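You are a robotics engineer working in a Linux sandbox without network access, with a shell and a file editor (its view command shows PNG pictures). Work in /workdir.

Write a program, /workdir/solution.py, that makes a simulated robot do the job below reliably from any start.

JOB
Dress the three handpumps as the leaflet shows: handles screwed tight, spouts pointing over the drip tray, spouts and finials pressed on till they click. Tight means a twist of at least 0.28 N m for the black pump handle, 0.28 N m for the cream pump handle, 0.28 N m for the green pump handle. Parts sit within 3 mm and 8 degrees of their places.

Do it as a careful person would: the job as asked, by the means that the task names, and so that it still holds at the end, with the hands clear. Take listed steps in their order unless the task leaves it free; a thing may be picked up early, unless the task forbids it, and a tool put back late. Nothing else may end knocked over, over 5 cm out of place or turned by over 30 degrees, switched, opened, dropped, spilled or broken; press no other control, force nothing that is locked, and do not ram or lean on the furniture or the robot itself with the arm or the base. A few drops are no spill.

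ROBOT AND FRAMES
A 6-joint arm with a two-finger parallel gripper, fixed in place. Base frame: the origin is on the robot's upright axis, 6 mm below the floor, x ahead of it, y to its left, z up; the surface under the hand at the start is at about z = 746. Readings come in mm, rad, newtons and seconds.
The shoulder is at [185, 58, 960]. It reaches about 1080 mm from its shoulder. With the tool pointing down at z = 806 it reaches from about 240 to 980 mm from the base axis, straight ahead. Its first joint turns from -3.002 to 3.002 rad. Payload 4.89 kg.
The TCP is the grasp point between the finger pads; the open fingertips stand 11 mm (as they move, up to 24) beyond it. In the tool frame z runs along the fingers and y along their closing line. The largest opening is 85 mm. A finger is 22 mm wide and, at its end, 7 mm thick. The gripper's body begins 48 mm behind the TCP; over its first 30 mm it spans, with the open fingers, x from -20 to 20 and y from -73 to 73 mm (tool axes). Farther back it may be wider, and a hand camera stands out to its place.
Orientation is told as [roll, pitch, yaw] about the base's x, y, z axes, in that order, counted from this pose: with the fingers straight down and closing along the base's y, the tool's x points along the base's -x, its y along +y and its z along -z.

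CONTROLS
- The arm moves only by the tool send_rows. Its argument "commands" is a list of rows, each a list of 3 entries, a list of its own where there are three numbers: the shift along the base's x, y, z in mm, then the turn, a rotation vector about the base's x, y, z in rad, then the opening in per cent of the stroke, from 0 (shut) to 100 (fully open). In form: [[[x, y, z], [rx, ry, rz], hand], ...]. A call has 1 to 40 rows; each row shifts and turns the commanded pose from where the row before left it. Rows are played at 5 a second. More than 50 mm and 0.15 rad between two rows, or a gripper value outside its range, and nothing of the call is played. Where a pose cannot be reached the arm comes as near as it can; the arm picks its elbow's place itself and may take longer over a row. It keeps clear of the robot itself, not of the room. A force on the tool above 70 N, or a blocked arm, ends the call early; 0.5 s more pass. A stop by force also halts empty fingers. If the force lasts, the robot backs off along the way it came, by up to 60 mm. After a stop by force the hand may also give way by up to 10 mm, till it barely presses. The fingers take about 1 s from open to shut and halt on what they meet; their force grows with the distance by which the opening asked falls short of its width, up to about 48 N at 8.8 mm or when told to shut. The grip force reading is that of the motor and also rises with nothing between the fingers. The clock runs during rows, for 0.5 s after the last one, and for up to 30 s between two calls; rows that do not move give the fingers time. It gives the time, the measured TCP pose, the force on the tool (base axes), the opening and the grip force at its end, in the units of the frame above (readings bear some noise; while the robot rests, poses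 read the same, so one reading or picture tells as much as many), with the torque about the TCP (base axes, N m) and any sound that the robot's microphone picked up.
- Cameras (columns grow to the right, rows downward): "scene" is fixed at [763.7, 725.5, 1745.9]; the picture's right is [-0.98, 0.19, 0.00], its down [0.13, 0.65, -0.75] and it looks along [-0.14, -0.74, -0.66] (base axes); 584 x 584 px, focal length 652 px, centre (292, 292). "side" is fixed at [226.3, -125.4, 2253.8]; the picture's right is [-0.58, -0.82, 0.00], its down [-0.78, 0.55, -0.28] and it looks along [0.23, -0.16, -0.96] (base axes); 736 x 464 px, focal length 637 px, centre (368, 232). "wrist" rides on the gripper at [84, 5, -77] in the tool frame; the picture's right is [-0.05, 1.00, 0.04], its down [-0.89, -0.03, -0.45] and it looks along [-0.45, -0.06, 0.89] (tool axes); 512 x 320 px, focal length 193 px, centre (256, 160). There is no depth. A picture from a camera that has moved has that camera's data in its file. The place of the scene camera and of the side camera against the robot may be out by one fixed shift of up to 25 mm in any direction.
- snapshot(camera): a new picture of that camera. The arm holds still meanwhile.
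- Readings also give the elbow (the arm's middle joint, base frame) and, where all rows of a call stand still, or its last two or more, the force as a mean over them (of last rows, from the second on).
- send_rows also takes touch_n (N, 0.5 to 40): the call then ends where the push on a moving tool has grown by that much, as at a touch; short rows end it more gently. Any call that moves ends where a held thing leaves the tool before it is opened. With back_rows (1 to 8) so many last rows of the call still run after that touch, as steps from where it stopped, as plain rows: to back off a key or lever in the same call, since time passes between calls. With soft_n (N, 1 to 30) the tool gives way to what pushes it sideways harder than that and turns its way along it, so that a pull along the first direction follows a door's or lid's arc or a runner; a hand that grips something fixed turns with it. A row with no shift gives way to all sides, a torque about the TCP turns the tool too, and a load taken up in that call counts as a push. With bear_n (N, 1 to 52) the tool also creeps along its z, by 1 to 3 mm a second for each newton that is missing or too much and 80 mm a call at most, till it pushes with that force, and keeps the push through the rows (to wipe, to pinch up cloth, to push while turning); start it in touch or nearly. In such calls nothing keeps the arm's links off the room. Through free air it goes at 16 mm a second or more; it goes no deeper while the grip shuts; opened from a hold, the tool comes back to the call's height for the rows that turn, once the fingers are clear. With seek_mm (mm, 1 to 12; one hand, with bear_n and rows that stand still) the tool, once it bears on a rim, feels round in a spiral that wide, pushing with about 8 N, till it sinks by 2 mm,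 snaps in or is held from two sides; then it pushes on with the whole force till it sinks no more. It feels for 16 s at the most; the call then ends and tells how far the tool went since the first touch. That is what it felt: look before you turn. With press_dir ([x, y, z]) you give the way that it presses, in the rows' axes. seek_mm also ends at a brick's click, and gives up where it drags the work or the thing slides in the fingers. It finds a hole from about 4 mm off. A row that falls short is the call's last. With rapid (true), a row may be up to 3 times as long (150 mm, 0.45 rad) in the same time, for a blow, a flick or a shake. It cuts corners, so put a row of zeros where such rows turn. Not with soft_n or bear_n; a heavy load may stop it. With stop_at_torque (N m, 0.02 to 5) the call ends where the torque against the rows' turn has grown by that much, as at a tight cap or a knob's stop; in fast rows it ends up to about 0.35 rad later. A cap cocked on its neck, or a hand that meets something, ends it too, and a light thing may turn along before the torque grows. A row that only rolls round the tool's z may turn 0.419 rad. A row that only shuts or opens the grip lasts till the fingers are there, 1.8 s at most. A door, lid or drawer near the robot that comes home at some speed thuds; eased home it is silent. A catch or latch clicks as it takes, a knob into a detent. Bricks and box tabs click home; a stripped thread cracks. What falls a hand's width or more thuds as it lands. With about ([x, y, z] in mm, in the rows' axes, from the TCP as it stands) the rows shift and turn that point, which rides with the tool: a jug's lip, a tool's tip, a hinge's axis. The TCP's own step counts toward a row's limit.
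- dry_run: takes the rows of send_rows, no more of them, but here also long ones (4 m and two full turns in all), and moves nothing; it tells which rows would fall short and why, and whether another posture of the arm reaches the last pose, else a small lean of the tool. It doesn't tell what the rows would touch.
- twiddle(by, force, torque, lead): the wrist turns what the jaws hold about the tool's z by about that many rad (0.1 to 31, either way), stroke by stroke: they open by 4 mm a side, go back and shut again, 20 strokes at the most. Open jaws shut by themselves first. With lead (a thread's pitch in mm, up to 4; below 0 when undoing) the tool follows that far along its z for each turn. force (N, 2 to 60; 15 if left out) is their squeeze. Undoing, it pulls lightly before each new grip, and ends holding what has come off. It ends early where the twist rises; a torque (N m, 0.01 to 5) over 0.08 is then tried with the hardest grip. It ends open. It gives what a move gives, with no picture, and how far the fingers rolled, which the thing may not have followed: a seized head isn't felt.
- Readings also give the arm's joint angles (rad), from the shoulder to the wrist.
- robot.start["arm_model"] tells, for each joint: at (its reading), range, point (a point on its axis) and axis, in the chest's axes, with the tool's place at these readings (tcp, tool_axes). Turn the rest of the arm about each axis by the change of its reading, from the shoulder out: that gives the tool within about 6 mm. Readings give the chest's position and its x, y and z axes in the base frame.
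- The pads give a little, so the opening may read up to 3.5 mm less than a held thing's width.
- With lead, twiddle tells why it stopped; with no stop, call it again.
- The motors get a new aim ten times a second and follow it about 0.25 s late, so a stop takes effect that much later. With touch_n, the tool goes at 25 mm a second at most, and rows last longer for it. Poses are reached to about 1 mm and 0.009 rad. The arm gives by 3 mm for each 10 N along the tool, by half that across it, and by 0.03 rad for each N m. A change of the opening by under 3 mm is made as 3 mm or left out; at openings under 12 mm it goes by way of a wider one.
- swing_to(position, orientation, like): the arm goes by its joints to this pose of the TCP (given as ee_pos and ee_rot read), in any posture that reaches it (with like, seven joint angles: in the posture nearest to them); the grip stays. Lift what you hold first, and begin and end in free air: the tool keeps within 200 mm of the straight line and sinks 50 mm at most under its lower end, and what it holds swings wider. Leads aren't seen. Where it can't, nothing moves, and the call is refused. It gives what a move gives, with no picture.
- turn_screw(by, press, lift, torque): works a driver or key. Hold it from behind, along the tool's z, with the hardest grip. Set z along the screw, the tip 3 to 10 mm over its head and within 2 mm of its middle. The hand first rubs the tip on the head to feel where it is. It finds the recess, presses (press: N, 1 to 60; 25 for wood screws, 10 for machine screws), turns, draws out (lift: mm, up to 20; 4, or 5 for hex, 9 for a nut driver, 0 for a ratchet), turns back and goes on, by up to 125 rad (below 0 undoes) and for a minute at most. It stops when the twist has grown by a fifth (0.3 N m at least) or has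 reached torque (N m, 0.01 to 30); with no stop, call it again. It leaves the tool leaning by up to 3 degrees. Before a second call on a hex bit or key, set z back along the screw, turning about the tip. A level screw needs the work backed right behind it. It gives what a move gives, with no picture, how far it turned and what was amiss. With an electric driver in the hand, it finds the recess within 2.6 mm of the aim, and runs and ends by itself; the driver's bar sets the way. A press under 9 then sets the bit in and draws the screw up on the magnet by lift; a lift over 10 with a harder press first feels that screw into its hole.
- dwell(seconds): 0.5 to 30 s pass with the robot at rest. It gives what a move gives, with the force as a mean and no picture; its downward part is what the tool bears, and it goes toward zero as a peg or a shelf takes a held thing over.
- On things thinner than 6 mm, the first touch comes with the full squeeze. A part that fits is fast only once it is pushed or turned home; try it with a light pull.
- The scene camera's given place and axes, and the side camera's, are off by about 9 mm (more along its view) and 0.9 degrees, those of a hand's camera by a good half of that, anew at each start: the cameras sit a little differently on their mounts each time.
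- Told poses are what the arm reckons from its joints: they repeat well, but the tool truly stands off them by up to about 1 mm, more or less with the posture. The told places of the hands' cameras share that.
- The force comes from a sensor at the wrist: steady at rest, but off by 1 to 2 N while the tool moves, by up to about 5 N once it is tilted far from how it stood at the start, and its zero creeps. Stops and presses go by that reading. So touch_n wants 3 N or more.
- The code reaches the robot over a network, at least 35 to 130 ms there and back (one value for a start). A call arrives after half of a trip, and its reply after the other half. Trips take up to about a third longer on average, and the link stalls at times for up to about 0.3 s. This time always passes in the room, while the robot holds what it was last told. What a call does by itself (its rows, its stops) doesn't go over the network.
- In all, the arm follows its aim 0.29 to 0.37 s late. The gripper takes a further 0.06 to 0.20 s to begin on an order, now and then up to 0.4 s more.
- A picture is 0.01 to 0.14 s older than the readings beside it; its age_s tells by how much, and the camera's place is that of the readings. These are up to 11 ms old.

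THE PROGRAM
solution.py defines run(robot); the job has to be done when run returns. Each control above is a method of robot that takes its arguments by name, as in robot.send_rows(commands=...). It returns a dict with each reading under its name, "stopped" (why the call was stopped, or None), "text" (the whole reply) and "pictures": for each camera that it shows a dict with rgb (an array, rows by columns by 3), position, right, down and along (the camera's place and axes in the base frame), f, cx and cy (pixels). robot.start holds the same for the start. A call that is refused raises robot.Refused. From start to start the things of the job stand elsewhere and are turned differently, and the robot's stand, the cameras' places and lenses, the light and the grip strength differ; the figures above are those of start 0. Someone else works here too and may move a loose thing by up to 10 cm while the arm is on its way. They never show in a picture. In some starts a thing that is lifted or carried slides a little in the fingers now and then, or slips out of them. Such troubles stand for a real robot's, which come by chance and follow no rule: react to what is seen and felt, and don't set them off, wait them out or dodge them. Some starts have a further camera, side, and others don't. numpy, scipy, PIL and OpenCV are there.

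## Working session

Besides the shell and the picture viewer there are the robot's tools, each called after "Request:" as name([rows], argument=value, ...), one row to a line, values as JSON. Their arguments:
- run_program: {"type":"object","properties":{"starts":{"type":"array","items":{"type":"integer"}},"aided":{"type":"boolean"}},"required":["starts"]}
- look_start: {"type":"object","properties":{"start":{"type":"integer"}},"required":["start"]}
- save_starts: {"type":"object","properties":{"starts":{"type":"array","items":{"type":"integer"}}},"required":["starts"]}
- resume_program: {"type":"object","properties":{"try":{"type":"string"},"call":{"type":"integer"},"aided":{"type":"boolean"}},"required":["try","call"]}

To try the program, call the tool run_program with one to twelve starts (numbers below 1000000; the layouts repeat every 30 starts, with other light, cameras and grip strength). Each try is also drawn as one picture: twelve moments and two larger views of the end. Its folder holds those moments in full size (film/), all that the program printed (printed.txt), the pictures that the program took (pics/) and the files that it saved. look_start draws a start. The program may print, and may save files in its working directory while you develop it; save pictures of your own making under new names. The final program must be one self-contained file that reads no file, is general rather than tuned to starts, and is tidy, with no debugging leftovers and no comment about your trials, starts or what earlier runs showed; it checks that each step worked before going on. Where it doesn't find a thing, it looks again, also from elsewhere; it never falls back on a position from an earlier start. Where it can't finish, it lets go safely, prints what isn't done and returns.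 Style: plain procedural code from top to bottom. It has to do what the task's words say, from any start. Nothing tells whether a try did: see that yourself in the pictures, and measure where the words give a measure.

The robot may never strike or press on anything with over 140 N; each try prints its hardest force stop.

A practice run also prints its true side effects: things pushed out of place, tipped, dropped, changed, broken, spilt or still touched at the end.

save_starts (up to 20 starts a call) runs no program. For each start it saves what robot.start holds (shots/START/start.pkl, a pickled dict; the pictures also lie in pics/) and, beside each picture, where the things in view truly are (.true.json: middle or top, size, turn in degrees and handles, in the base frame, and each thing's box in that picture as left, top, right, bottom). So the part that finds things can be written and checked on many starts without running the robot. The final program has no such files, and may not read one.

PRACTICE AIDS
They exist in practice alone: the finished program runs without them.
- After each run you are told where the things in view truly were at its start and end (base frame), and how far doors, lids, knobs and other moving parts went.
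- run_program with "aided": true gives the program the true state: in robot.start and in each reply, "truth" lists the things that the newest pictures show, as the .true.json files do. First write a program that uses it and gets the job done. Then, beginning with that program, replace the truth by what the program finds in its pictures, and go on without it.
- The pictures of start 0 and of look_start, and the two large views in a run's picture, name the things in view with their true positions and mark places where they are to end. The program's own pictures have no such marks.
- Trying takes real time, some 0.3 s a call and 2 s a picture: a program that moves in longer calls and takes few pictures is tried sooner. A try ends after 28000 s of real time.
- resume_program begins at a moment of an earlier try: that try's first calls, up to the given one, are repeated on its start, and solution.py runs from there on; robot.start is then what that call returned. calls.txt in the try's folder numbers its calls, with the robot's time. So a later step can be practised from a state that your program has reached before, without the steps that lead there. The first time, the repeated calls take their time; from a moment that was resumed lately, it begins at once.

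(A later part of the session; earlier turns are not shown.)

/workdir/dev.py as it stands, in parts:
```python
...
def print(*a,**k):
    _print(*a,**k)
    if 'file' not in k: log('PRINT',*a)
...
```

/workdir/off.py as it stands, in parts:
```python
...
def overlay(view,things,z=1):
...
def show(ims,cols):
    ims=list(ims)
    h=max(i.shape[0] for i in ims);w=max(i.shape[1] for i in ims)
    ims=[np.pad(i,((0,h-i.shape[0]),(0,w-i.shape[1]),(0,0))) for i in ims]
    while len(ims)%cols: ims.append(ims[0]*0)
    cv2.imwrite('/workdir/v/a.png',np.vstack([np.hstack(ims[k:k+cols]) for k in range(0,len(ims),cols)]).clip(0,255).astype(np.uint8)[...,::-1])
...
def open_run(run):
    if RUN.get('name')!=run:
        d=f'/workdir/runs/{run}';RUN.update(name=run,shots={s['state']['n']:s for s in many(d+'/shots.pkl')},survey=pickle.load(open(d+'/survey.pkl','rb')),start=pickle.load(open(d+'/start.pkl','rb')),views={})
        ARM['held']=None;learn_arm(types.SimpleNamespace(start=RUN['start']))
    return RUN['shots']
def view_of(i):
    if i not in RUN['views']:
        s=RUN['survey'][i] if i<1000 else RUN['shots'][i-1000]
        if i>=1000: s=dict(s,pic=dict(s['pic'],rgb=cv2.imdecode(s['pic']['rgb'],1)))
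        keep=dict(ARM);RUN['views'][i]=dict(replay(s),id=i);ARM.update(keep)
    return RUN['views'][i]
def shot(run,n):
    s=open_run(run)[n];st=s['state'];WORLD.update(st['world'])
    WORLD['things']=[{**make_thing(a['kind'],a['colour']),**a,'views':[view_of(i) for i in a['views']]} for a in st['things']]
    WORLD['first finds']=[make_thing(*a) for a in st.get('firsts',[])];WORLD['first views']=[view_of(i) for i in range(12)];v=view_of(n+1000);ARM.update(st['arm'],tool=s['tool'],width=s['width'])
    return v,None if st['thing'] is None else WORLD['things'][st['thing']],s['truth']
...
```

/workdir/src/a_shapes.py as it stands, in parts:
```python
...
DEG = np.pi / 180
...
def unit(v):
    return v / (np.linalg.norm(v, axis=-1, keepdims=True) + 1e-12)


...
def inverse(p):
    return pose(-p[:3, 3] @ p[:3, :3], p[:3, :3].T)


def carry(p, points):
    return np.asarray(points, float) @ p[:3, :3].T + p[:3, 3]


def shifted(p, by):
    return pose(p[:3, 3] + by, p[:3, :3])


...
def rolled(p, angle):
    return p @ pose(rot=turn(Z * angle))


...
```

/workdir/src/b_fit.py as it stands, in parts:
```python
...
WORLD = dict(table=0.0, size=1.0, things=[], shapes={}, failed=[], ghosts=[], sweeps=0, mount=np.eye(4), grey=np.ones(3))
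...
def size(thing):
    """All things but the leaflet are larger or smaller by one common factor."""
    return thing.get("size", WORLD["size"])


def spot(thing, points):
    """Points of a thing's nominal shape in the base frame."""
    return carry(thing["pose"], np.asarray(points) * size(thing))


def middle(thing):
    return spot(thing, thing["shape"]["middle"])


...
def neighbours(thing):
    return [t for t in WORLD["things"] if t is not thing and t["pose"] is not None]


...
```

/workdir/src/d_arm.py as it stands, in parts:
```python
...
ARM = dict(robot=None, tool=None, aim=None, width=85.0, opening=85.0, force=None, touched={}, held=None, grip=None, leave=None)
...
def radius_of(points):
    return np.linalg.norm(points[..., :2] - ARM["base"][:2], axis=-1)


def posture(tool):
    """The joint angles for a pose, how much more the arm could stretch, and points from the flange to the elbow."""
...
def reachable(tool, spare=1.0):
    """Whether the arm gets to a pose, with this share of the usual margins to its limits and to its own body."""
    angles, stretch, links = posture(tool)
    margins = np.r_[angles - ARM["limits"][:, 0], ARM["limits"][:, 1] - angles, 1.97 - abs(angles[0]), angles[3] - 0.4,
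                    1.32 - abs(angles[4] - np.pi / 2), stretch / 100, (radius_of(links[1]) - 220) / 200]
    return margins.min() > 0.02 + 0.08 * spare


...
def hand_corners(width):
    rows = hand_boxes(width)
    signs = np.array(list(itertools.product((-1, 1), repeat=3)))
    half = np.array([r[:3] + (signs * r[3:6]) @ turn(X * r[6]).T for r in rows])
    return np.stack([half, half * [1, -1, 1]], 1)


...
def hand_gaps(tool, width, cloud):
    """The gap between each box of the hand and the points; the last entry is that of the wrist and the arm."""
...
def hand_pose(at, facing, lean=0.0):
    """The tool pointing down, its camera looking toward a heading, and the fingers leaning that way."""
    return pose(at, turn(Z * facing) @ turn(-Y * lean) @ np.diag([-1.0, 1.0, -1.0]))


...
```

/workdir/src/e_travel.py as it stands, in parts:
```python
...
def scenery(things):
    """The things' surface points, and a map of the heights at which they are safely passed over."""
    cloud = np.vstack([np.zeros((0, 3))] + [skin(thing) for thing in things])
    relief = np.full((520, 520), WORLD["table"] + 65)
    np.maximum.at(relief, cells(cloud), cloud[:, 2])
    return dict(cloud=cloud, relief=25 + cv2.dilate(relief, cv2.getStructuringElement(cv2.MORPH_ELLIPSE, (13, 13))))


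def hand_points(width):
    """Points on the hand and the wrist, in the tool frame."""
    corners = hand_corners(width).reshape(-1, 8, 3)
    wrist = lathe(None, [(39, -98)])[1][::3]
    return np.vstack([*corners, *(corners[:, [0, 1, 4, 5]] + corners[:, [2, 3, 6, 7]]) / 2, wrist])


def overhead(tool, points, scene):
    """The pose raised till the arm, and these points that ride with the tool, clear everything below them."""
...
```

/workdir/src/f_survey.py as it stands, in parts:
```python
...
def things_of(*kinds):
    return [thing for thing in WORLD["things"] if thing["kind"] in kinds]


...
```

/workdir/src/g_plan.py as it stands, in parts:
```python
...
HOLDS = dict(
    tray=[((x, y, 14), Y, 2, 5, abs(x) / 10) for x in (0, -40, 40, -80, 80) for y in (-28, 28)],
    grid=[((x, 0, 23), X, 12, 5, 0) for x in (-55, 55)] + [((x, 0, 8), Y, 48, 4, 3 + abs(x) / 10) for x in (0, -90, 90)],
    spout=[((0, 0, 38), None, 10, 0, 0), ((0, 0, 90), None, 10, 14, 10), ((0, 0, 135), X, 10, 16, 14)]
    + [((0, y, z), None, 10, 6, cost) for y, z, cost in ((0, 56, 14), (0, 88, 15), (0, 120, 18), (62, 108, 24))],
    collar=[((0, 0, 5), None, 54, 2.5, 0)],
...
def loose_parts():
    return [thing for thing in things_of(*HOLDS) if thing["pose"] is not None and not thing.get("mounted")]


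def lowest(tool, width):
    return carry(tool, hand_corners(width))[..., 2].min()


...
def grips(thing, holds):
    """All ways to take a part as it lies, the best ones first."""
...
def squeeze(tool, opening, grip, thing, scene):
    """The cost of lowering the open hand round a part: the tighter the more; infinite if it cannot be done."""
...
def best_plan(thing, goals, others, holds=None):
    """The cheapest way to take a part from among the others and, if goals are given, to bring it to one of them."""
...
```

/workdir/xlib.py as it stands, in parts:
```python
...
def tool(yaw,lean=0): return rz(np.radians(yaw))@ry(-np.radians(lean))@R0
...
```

```bash
cd /workdir && export OMP_NUM_THREADS=1 OPENBLAS_NUM_THREADS=1 && sed -n '/^def learn_arm/,/^def fingertip/p' src/d_arm.py; cat src/e_travel.py | sed -n '/^def overhead/,/^def picture_of/p'; cat > t44.py <<'E'
from off import *
import off,collections
R='047_start117'
S=open_run(R)
v,t,T=shot(R,min(n for n in S if n>440));t=[t for t in loose_parts() if t['kind']=='ferrule'][0];print(middle(t),radius_of(middle(t)),ARM['base'],carry(inverse(things_of('leaflet')[0]['pose']),middle(t)),size(things_of('leaflet')[0]))
for label,sc in (('now',scenery(neighbours(t))),('early',scenery(things_of('plinth','leaflet')))):
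  G=grips(t,HOLDS['ferrule']);print(len(G))
  for p in sorted(G,key=lambda p:-posture(p['tool'])[1])[:60:5]:
    op=p['width']+9;tool=p['tool'];a,s,_=posture(tool)
    top=overhead(tool,hand_points(op),sc)
    print(p['hold'][0],'%.0f'%p['cost'],tool[:3,2],'xz %.2f'%(tool[2,0]),'slack %.0f top %.0f/%.0f'%(s,top[2,3]-tool[2,3],posture(top)[1]),reachable(tool,.4),'low %.1f'%(lowest(tool,op)-WORLD['table']),squeeze(tool,op,p['grip'],t,sc),hand_gaps(tool,op,sc['cloud'])[[0,8,10]].round())
show([overlay(view_of(n+1000),neighbours(None),1) for n in sorted(S) if 40<n<48 or 432<n<436],2)
E
python3 t44.py
```

```text
def learn_arm(robot):
    model, chest = robot.start["arm_model"], np.array(robot.start["chest position"])
    p, side = np.array(model["point"]), np.array(model["axis"][1])
    flat = p - np.outer(p @ side, side)
    ARM.update(robot=robot, base=chest + p[0], side=(p[5] - p[0]) @ side, limits=np.delete(model["range"], 2, 0),
               upper=np.linalg.norm(flat[3] - flat[1]), fore=np.linalg.norm(flat[4] - flat[3]),
               crank=abs((p[6] - p[5]) @ model["axis"][5]), hand=(model["tcp"] - p[5]) @ model["axis"][6])
    note(robot.start)
    ARM["camera"] = inverse(ARM["tool"]) @ make_view(robot.start["pictures"]["wrist"])["told"]


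def radius_of(points):
    return np.linalg.norm(points[..., :2] - ARM["base"][:2], axis=-1)


def posture(tool):
    """The joint angles for a pose, how much more the arm could stretch, and points from the flange to the elbow."""
    z = tool[:3, 2]
    wrist = tool[:3, 3] - ARM["hand"] * z - ARM["base"]
    pan = heading(wrist) - np.arcsin(min(ARM["side"] / np.hypot(wrist[0], wrist[1]), 1))
    out, side = np.array([np.cos(pan), np.sin(pan), 0]), np.array([-np.sin(pan), np.cos(pan), 0])
    crank = unit(Z * (z @ out) - out * z[2])
    end = wrist - ARM["crank"] * crank
    a, b, span = ARM["upper"], ARM["fore"], np.hypot(end @ out, end[2])
    bend = np.arccos(np.clip((span ** 2 - a ** 2 - b ** 2) / (2 * a * b), -1, 1))
    lift = np.arctan2(end @ out, end[2]) - np.arctan2(b * np.sin(bend), a + b * np.cos(bend))
    angles = np.array([pan, lift, bend, lift + bend + np.arctan2(crank[2], crank @ out), np.arccos(np.clip(z @ side, -1, 1)),
                       np.arctan2(crank @ tool[:3, 1], -crank @ tool[:3, 0])])
    elbow = a * (np.sin(lift) * out + np.cos(lift) * Z)
    links = [wrist + 92 * z, wrist, end - 15 * crank, end - (ARM["side"] - 7) * side, elbow + 7 * side, elbow + 140 * side]
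    return angles, a + b - span, ARM["base"] + links


def reachable(tool, spare=1.0):
    """Whether the arm gets to a pose, with this share of the usual margins to its limits and to its own body."""
    angles, stretch, links = posture(tool)
    margins = np.r_[angles - ARM["limits"][:, 0], ARM["limits"][:, 1] - angles, 1.97 - abs(angles[0]), angles[3] - 0.4,
                    1.32 - abs(angles[4] - np.pi / 2), stretch / 100, (radius_of(links[1]) - 220) / 200]
    return margins.min() > 0.02 + 0.08 * spare


def fingertip(width):
def overhead(tool, points, scene):
    """The pose raised till the arm, and these points that ride with the tool, clear everything below them."""
    for _ in range(2):
        links = posture(tool)[2]
        spine = np.vstack([np.linspace(a, b, n) for a, b, n in zip(links, links[1:], (3, 3, 4, 9, 4))])
        body = np.vstack([carry(tool, points)] + [spine + 45 * side - 60 * Z for side in (X, -X, Y, -Y)])
        tool = shifted(tool, Z * max((scene["relief"][cells(body)] - body[:, 2]).max(), 0))
    return tool


def flight(start, target, points, scene):
    """A way over everything to above the target, by a detour if need be; None if it is out of reach."""
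    if not reachable(overhead(target, points, scene), 0):
        return None
    a, b = (at_height(p, min(start[2, 3], target[2, 3])) for p in (start, target))
    outs, ins = ([[]] + [[at_radius(turned(p, Z * swing, ARM["base"]), radius)] for swing in (0, 0.25, -0.25, 0.5, -0.5)
                         for radius in (640, 480, 800)] for p in (a, b))
    for i, k in sorted(itertools.product(range(len(outs)), repeat=2), key=lambda pair: sum(pair) + 2 * min(pair)):
        stops = [a, *outs[i], *ins[k], b]
        poses = [a] + [p for leg in zip(stops, stops[1:]) for p in route(*leg, 32)]
        needs = np.array([start[2, 3]] + [overhead(p, points, scene)[2, 3] for p in poses[1:-1] + [target]])
        ridge = np.minimum(np.maximum.accumulate(needs), np.maximum.accumulate(needs[::-1])[::-1])
        apart = np.abs(np.subtract.outer(np.arange(len(poses)), np.arange(len(poses))))
        poses = [at_height(p, h) for p, h in zip(poses, (ridge - 34 * np.maximum(apart - 1, 0)).max(1))]
        if all(reachable(p, 0) for p in poses):
            return route(start, poses[0], 30) + poses + route(poses[-1], at_height(target, needs[-1]), 30)
    return None


def travel(target, opening):
    """Bring the hand and its load above the target; the fingers go to this opening on the way. Tells whether there is a way."""
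    points = [hand_points(ARM["width"]), hand_points(opening)]
    if ARM["held"] is not None:
        points.append(carry(inverse(ARM["tool"]), thinned(skin(ARM["held"]), 300)))
    points, scene = np.vstack(points), scenery(neighbours(ARM["held"]))
    start = overhead(ARM["aim"], points, scene)
    while not reachable(start, 0) and start[2, 3] > ARM["aim"][2, 3]:
        start = shifted(start, -5 * Z)
    stopped = start[2, 3] > ARM["aim"][2, 3] + 5 and play(route(ARM["aim"], start, 25))
    poses = None if stopped else flight(ARM["aim"], target, points, scene)
    if poses:
        ARM["opening"] = opening
        stopped = play(poses + poses[-1:] * 4)
        ARM["aim"] = ARM["tool"]
    require(not stopped, f"the arm did not get through ({stopped})")
    return poses is not None


def picture_of(at, facing, lean, span):
[ 895.55 -603.46  759.13] 1030.6859112386942 [ 60.    0.  960.2] [-227.63   56.95   13.59] 0.8450000000000001
2400
(0, 0, 21) 11 [ 0.73 -0.42 -0.53] xz -0.85 slack 60 top 213/69 True low -14.5 inf [ -1.  -2. -64.]
(0, 0, 21) 10 [ 0.67 -0.39 -0.63] xz 0.78 slack 56 top 183/60 True low 9.8 inf [  1.  34. -56.]
(0, 0, 14) 7 [ 0.73 -0.42 -0.53] xz 0.85 slack 56 top 220/67 True low 2.6 inf [  1.  35. -65.]
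(0, 0, 21) 11 [ 0.6  -0.6  -0.53] xz 0.85 slack 56 top 214/65 False low 9.3 inf [  5.  35. -73.]
(0, 0, 14) 14 [ 0.62 -0.47 -0.63] xz -0.78 slack 53 top 190/58 True low -4.9 inf [  3.   0. -70.]
(0, 0, 21) 10 [ 0.55 -0.55 -0.63] xz 0.78 slack 53 top 180/57 False low 9.8 inf [  6.  35. -62.]
(0, 0, 21) 15 [ 0.81 -0.47 -0.34] xz 0.94 slack 52 top 273/74 False low 5.2 inf [ -1.  35. -73.]
(0, 0, 21) 11 [ 0.82 -0.22 -0.53] xz -0.85 slack 50 top 208/58 True low -14.5 inf [ -3.  10. -72.]
(0, 0, 21) 17 [ 0.56 -0.43 -0.71] xz 0.71 slack 49 top 180/46 False low 10.3 inf [  3.  28. -71.]
(0, 0, 14) 19 [ 0.75 -0.57 -0.34] xz -0.94 slack 48 top 280/72 True low -48.2 inf [  2.  10. -74.]
(0, 0, 21) 10 [ 0.75 -0.2  -0.63] xz 0.78 slack 48 top 196/48 True low 9.8 inf [ -2.  29. -51.]
(0, 0, 14) 7 [ 0.82 -0.22 -0.53] xz -0.85 slack 47 top 215/56 True low -21.2 inf [ -2.  13. -73.]
2400
(0, 0, 21) 11 [ 0.73 -0.42 -0.53] xz -0.85 slack 60 top 186/71 True low -14.5 inf [ -1.  -2. -39.]
(0, 0, 21) 10 [ 0.67 -0.39 -0.63] xz 0.78 slack 56 top 183/60 True low 9.8 inf [  1.  34. -41.]
(0, 0, 14) 7 [ 0.73 -0.42 -0.53] xz 0.85 slack 56 top 193/69 True low 2.6 inf [  1.  35. -43.]
(0, 0, 21) 11 [ 0.6  -0.6  -0.53] xz 0.85 slack 56 top 172/68 False low 9.3 inf [  5.  35. -68.]
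(0, 0, 14) 14 [ 0.62 -0.47 -0.63] xz -0.78 slack 53 top 190/58 True low -4.9 inf [  3.   0. -64.]
(0, 0, 21) 10 [ 0.55 -0.55 -0.63] xz 0.78 slack 53 top 179/57 False low 9.8 inf [  6.  35. -61.]
(0, 0, 21) 15 [ 0.81 -0.47 -0.34] xz 0.94 slack 52 top 210/78 False low 5.2 inf [ -1.  35. -73.]
(0, 0, 21) 11 [ 0.82 -0.22 -0.53] xz -0.85 slack 50 top 196/59 True low -14.5 inf [ -3.  10. -57.]
(0, 0, 21) 17 [ 0.56 -0.43 -0.71] xz 0.71 slack 49 top 180/46 False low 10.3 inf [  3.  28. -38.]
(0, 0, 14) 19 [ 0.75 -0.57 -0.34] xz -0.94 slack 48 top 217/76 True low -48.2 inf [  2.  10. -73.]
(0, 0, 21) 10 [ 0.75 -0.2  -0.63] xz 0.78 slack 48 top 196/48 True low 9.8 inf [ -2.  29. -41.]
(0, 0, 14) 7 [ 0.82 -0.22 -0.53] xz -0.85 slack 47 top 203/57 True low -21.2 inf [ -2.  13. -56.]
```

View /workdir/v/a.png

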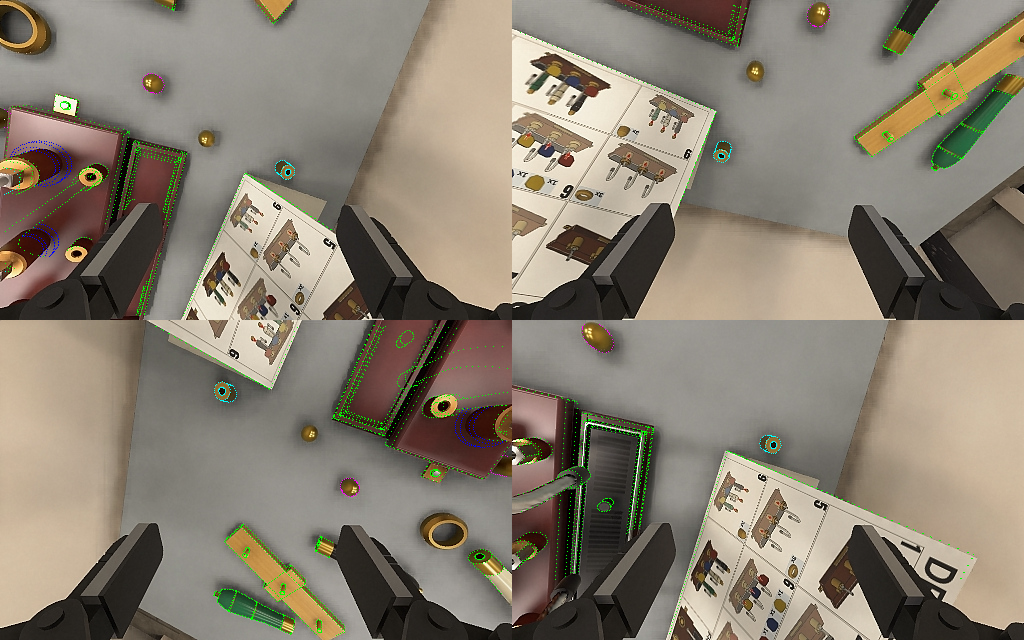

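View /workdir/runs/047_start117/film.png

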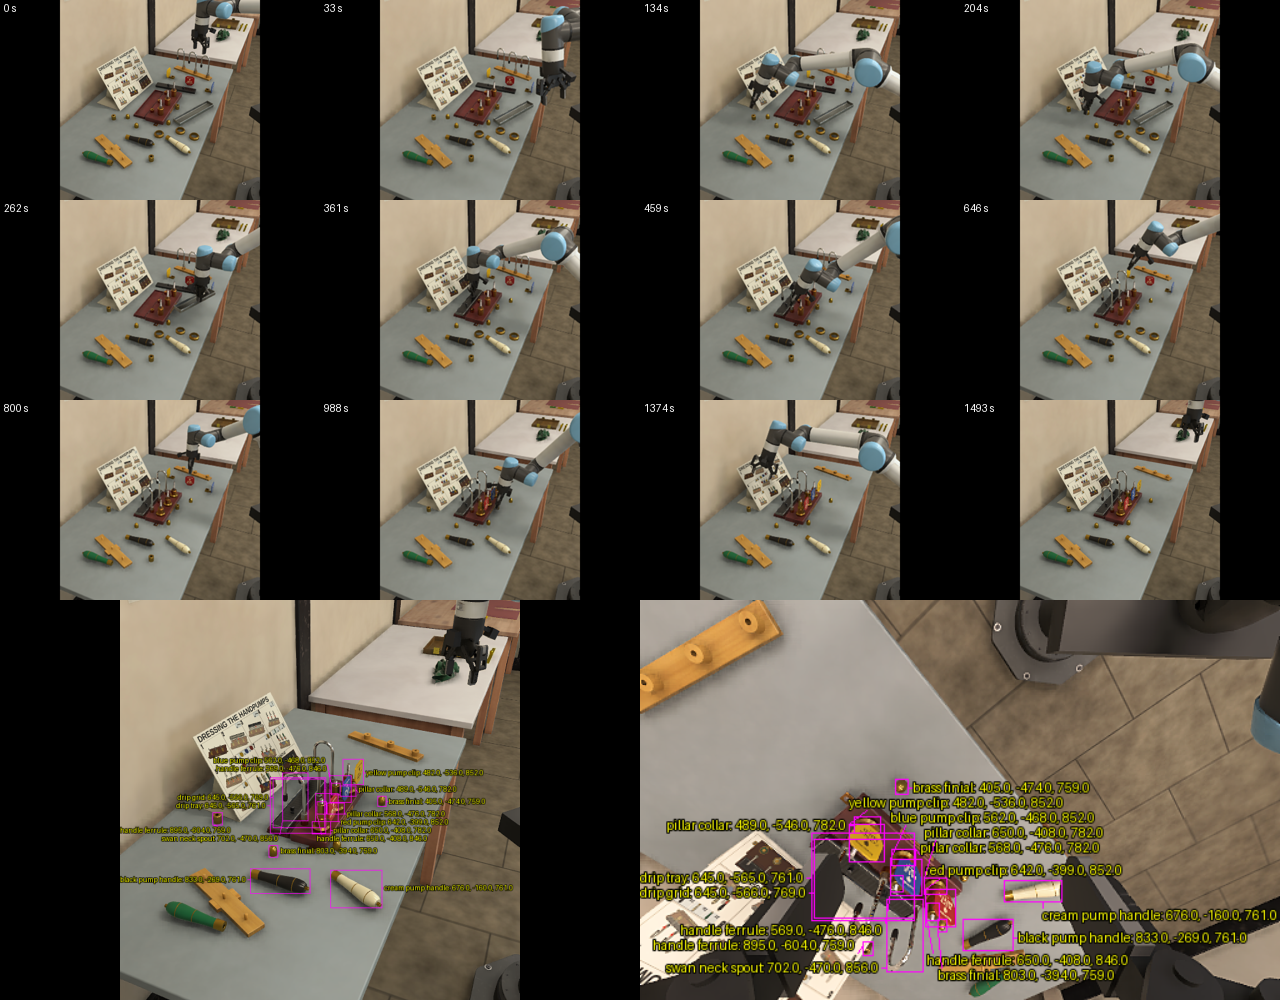

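```bash
cd /workdir && export OMP_NUM_THREADS=1 OPENBLAS_NUM_THREADS=1 && cat > t60.py <<'E'
from off import *
import off,inspect as _i
src=open('src/d_arm.py').read();src=src[src.index('def posture'):src.index('def reachable')].replace('crank = unit(','crank = FLIP * unit(')
exec(src,off.__dict__)
for R,n,kind in (('047_start117',440,'ferrule'),('045_start102',843,'finial')):
  off.FLIP=1
  S=open_run(R)
  v,t,T=shot(R,min(m for m in S if m>n));t=[t for t in loose_parts() if t['kind']==kind][0]
  print({k:ARM[k] for k in('upper','fore','crank','hand','side')},ARM['limits'].T)
  for label,sc in (('now',scenery(neighbours(t))),('early',scenery(things_of('plinth','leaflet')))):
    for off.FLIP in (1,-1):
      off.LEANS=(33,39,45,51,58,64,70,75,80,-33,-39,-45,-51,-58,-64,-70,-75,-80);off.SPARE_LEANS=()
      out=[]
      for p in grips(t,HOLDS[kind]):
        op=p['width']+9;tool=p['tool'];a,s,_=off.posture(tool)
        if s<3 or lowest(tool,op)<WORLD['table']+1.5: continue
        g=hand_gaps(tool,op,sc['cloud']);out.append((g.min(),g[:10].min(),g[10],s,p['hold'][0][2],*tool[:3,2],*a))
      print(R,label,off.FLIP,len(out));print(np.array(sorted(out,reverse=True)[:4]))
E
python3 t60.py
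```

```text
{'upper': np.float64(424.96063756177534), 'fore': np.float64(392.0168996762202), 'crank': np.float64(99.98187999999996), 'hand': np.float64(242.06328), 'side': np.float64(133.93722000000002)} [[-2.97 -1.66  0.03 -1.15 -2.97 -3.05]
 [ 2.97  1.95  2.86  4.76  2.97  3.05]]
047_start117 now 1 213
[[-36.27  -6.47 -36.27  28.13  14.     0.61  -0.16  -0.78  -0.84   1.39   0.53   2.51   1.22   2.67]
 [-36.27  -6.47 -36.27  28.13  14.     0.61  -0.16  -0.78  -0.84   1.39   0.53   2.51   1.22  -0.47]
 [-37.77  -6.45 -37.77  20.24  14.     0.31  -0.55  -0.78  -0.7    1.43   0.45   2.53   1.79  -2.87]
 [-37.77  -6.45 -37.77  20.24  14.     0.31  -0.55  -0.78  -0.7    1.43   0.45   2.53   1.79   0.27]]
047_start117 now -1 3
[[-48.39  -6.46 -48.39   6.33  21.     0.81  -0.47  -0.34  -0.83   1.47   0.25  -0.22   1.28  -0.11]
 [-48.57  -6.47 -48.57   5.29  21.     0.66  -0.66  -0.34  -0.75   1.47   0.23  -0.22   1.61   0.01]
 [-54.23  -6.49 -54.23   9.08  21.     0.75  -0.57  -0.34  -0.79   1.44   0.3   -0.18   1.45  -0.05]]
047_start117 early 1 213
[[-3.79 -3.79 -2.59 12.39 21.    0.24 -0.58 -0.78 -0.68  1.46  0.35  2.43  1.88 -2.74]
 [-3.79 -3.79 -2.59 12.39 21.    0.24 -0.58 -0.78 -0.68  1.46  0.35  2.43  1.88  0.4 ]
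 [-6.12 -6.12  4.08 22.52 21.    0.62 -0.08 -0.78 -0.86  1.4   0.47  2.41  1.14 -0.61]
 [-6.12 -6.12  4.08 22.52 21.    0.62 -0.08 -0.78 -0.86  1.4   0.47  2.41  1.14  2.53]]
047_start117 early -1 3
[[-6.46 -6.46  6.5   6.33 21.    0.81 -0.47 -0.34 -0.83  1.47  0.25 -0.22  1.28 -0.11]
 [-6.47 -6.47  0.    5.29 21.    0.66 -0.66 -0.34 -0.75  1.47  0.23 -0.22  1.61  0.01]
 [-6.49 -6.49  0.    9.08 21.    0.75 -0.57 -0.34 -0.79  1.44  0.3  -0.18  1.45 -0.05]]
{'upper': np.float64(424.97964151084335), 'fore': np.float64(391.92226207087754), 'crank': np.float64(100.02728), 'hand': np.float64(242.09306999999998), 'side': np.float64(134.03765)} [[-2.97 -1.66  0.03 -1.15 -2.97 -3.05]
 [ 2.97  1.95  2.86  4.76  2.97  3.05]]
045_start102 now 1 128
[[-39.5   35.   -39.5   32.48  13.     0.68  -0.18  -0.71  -0.51   1.41   0.57   2.74   1.4    2.96]
 [-39.5   35.   -39.5   32.48  13.     0.68  -0.18  -0.71  -0.51   1.41   0.57   2.74   1.4   -0.18]
 [-40.05  35.   -40.05  27.23   8.     0.68  -0.18  -0.71  -0.51   1.43   0.52   2.72   1.4    2.97]
 [-40.05  35.   -40.05  27.23   8.     0.68  -0.18  -0.71  -0.51   1.43   0.52   2.72   1.4   -0.18]]
045_start102 now -1 0
[]
045_start102 early 1 128
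[[16.84 35.   16.84 21.21 13.    0.61 -0.16 -0.78 -0.5   1.43  0.46  2.55  1.42  2.95]
 [16.84 35.   16.84 21.21 13.    0.61 -0.16 -0.78 -0.5   1.43  0.46  2.55  1.42 -0.19]
 [16.78 35.   16.78  6.27 13.    0.53 -0.14 -0.84 -0.5   1.49  0.25  2.31  1.44  2.94]
 [16.78 35.   16.78  6.27 13.    0.53 -0.14 -0.84 -0.5   1.49  0.25  2.31  1.44 -0.2 ]]
045_start102 early -1 0
[]
```

```bash
cd /workdir && export OMP_NUM_THREADS=1 OPENBLAS_NUM_THREADS=1 && grep -n -A3 'kind == "leaflet"' src/a_shapes.py; cat > t61.py <<'E'
from off import *
import off
R='047_start117';S=open_run(R)
v,t,T=shot(R,min(m for m in S if m>71));t=max([t for t in loose_parts() if t['kind']=='ferrule'],key=lambda t:radius_of(middle(t)))
L=things_of('leaflet')[0];print(L['shape']['corners'][:,0].max()*size(L))
sc=scenery(neighbours(t))
p=best_plan(t,None,neighbours(t),[((0,0,z),None,0,0,z-28) for z in (32,36,40,44)]);print({k:p[k] for k in p if k!='thing'})
out=[]
for lean in range(36,72,3):
  for face in range(-100,30,6):
    for roll in range(0,360,15):
      tool=rolled(hand_pose(Z*0,face*DEG,lean*DEG),roll*DEG)
      c=carry(tool,hand_corners(0)[0].reshape(-1,3));c=c[c[:,2]<c[:,2].min()+1].mean(0);tool=shifted(tool,spot(t,28*Z)-c)
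      if not reachable(tool,.4): continue
      g=hand_gaps(tool,0,sc['cloud']);out.append((min(g.min(),lowest(tool,0)-WORLD['table']),g[:10].min(),g[10],posture(tool)[1],lean,face,roll))
print(np.array(sorted(out,reverse=True)[:6]));print(np.array(sorted([o for o in out if o[-1]%180==0],reverse=True)[:6]))
E
python3 t61.py
```

```text
119:    if kind == "leaflet":
120-        sheet = [(x, y + d, z) for x in (-233.5, 233.5) for y, z in ((0, 0), (166, 289)) for d in (0, 2)]
121-        stand = [(x, y, z) for x in (-228, 228) for y, z in ((3, 0), (166, 0), (166, 284))]
122-        return [("paper", np.array(sheet, float), True), ("paper", np.array(stand, float), False)]
197.30750000000003
{'hold': ((0, 0, 40), None, 0, 0, 12), 'tool': array([[  -0.39,    0.87,    0.31,  887.91],
       [   0.67,    0.5 ,   -0.55, -590.51],
       [  -0.63,    0.  ,   -0.78,  802.89],
       [   0.  ,    0.  ,    0.  ,    1.  ]]), 'grip': array([[-0.39,  0.67, -0.63, 24.17],
       [ 0.87,  0.5 ,  0.  , -0.  ],
       [ 0.31, -0.55, -0.78, 53.85],
       [ 0.  ,  0.  ,  0.  ,  1.  ]]), 'width': np.float64(0.0), 'cost': np.float64(22.909562077946106), 'opening': np.float64(18.0)}
[[ 13.39  13.39  17.01  10.22  36.   -58.   285.  ]
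 [ 13.39  13.39  17.01  10.22  36.   -58.   105.  ]
 [ 13.24  13.24  14.52  16.3   36.   -52.   285.  ]
 [ 13.24  13.24  14.52  16.3   36.   -52.   105.  ]
 [ 12.6   12.6   19.01   9.38  36.   -64.   270.  ]
 [ 12.6   12.6   19.01   9.38  36.   -64.    90.  ]]
[[  1.57   1.57   4.16  18.67  42.   -64.   180.  ]
 [  1.57   1.57   4.16  18.67  42.   -64.     0.  ]
 [  0.55   0.55  14.46  13.1   39.   -64.   180.  ]
 [  0.55   0.55  14.46  13.1   39.   -64.     0.  ]
 [  0.09   0.09   1.44  26.    42.   -58.   180.  ]
 [  0.09   0.09   1.44  26.    42.   -58.     0.  ]]
```

```bash
cd /workdir && ls && wc -l src/*.py && cat mk.sh
```

```text
ba.py
bak
dev.py
e1.py
e2.py
e3.py
e4.py
e5.py
e6.py
e7.py
e8.py
e9.py
ed.py
gr.py
ins.py
ins2.py
lg.py
lib.py
ls.sh
m0.py
meas.pkl
meas.py
mk.sh
off.py
ortho0.py
pics
runs
sheet.py
shots
sl.py
sl2.py
solution.py
src
start0
sv.py
t.py
t1.py
t10.py
t11.py
t12.py
t13.py
t14.py
t15.py
t16.py
t17.py
t18.py
t19.py
t2.py
t20.py
t21.py
t22.py
t23.py
t24.py
t25.py
t26.py
t27.py
t28.py
t29.py
t3.py
t30.py
t31.py
t32.py
t33.py
t34.py
t35.py
t36.py
t37.py
t38.py
t39.py
t4.py
t40.py
t41.py
t42.py
t43.py
t44.py
t45.py
t46.py
t47.py
t48.py
t49.py
t5.py
t50.py
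t51.py
t52.py
t53.py
t54.py
t55.py
t56.py
t57.py
t58.py
t59.py
t6.py
t60.py
t61.py
t7.py
t8.py
t9.py
tile.py
v
x_exp_old.py
xlib.py
  186 src/a_shapes.py
  284 src/b_fit.py
  266 src/c_find.py
  194 src/d_arm.py
   84 src/e_travel.py
  222 src/f_survey.py
  279 src/g_plan.py
  434 src/h_work.py
 1949 total
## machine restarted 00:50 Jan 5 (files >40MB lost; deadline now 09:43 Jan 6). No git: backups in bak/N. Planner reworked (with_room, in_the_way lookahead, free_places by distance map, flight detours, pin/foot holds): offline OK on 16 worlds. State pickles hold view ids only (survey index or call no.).
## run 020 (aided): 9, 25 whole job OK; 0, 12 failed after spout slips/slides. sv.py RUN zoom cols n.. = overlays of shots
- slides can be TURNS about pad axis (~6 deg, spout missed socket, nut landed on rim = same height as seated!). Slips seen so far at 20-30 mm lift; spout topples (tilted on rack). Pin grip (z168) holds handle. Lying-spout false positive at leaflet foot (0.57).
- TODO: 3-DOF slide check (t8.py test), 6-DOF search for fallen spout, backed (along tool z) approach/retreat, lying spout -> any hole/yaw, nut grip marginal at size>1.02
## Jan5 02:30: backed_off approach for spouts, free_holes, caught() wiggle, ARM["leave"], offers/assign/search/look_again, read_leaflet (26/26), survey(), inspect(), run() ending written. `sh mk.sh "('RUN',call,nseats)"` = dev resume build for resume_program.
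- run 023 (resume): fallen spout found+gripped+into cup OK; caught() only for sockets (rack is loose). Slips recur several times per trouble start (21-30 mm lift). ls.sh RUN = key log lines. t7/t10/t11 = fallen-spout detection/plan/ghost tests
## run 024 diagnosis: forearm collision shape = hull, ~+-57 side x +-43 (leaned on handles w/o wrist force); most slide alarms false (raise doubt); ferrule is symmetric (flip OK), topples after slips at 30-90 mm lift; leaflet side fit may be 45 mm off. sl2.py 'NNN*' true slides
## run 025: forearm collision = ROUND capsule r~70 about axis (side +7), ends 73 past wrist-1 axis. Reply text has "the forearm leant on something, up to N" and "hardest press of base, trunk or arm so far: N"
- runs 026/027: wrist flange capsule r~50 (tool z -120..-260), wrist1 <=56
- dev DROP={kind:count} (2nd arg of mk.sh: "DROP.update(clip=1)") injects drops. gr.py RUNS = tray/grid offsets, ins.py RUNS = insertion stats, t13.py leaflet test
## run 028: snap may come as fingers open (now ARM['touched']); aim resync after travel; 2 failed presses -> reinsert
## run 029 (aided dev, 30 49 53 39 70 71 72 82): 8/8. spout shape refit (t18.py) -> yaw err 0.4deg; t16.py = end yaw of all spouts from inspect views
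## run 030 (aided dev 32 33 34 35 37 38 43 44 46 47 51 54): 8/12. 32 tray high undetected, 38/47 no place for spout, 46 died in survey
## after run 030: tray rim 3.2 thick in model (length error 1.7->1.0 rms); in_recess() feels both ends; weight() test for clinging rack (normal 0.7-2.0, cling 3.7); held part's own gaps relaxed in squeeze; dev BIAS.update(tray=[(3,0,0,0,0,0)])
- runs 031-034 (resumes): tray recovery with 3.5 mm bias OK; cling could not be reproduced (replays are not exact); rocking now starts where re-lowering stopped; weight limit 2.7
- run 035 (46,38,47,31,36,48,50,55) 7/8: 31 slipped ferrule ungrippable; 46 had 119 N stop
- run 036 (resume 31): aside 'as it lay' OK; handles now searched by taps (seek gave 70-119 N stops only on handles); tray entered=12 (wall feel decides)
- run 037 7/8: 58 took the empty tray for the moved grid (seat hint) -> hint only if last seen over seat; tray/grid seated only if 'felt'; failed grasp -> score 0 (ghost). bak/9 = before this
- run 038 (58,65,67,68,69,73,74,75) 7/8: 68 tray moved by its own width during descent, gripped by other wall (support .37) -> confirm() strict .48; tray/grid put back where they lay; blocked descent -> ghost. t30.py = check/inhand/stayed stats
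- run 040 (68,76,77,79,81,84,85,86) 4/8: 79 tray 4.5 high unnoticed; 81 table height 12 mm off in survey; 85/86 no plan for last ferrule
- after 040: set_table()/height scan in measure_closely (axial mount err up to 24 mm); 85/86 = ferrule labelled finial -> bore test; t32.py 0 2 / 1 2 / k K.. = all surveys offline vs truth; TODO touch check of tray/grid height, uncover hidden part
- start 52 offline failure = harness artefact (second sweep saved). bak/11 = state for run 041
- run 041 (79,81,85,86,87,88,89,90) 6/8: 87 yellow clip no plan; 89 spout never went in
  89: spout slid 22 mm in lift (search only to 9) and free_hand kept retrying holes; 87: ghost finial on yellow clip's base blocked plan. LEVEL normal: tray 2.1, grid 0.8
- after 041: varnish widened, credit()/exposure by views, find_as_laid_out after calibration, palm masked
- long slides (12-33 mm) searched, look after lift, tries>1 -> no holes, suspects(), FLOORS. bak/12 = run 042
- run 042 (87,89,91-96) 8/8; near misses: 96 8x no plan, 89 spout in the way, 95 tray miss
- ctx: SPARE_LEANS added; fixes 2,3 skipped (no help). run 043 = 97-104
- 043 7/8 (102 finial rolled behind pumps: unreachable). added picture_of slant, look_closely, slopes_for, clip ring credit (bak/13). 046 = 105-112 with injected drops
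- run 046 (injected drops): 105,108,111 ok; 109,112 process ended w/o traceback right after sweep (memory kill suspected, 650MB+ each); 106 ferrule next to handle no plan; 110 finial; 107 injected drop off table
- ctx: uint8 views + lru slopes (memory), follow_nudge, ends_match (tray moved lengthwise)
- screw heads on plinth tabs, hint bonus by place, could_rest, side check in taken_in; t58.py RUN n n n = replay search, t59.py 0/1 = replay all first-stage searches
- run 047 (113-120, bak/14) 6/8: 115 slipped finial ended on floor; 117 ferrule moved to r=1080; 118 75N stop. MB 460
cd /workdir; (cat src/[a-w]_*.py; echo; echo "RESUME=${1:-None}"; cat dev.py; echo "$2") > solution.py; python3 -c "import ast;ast.parse(open('solution.py').read())"
```

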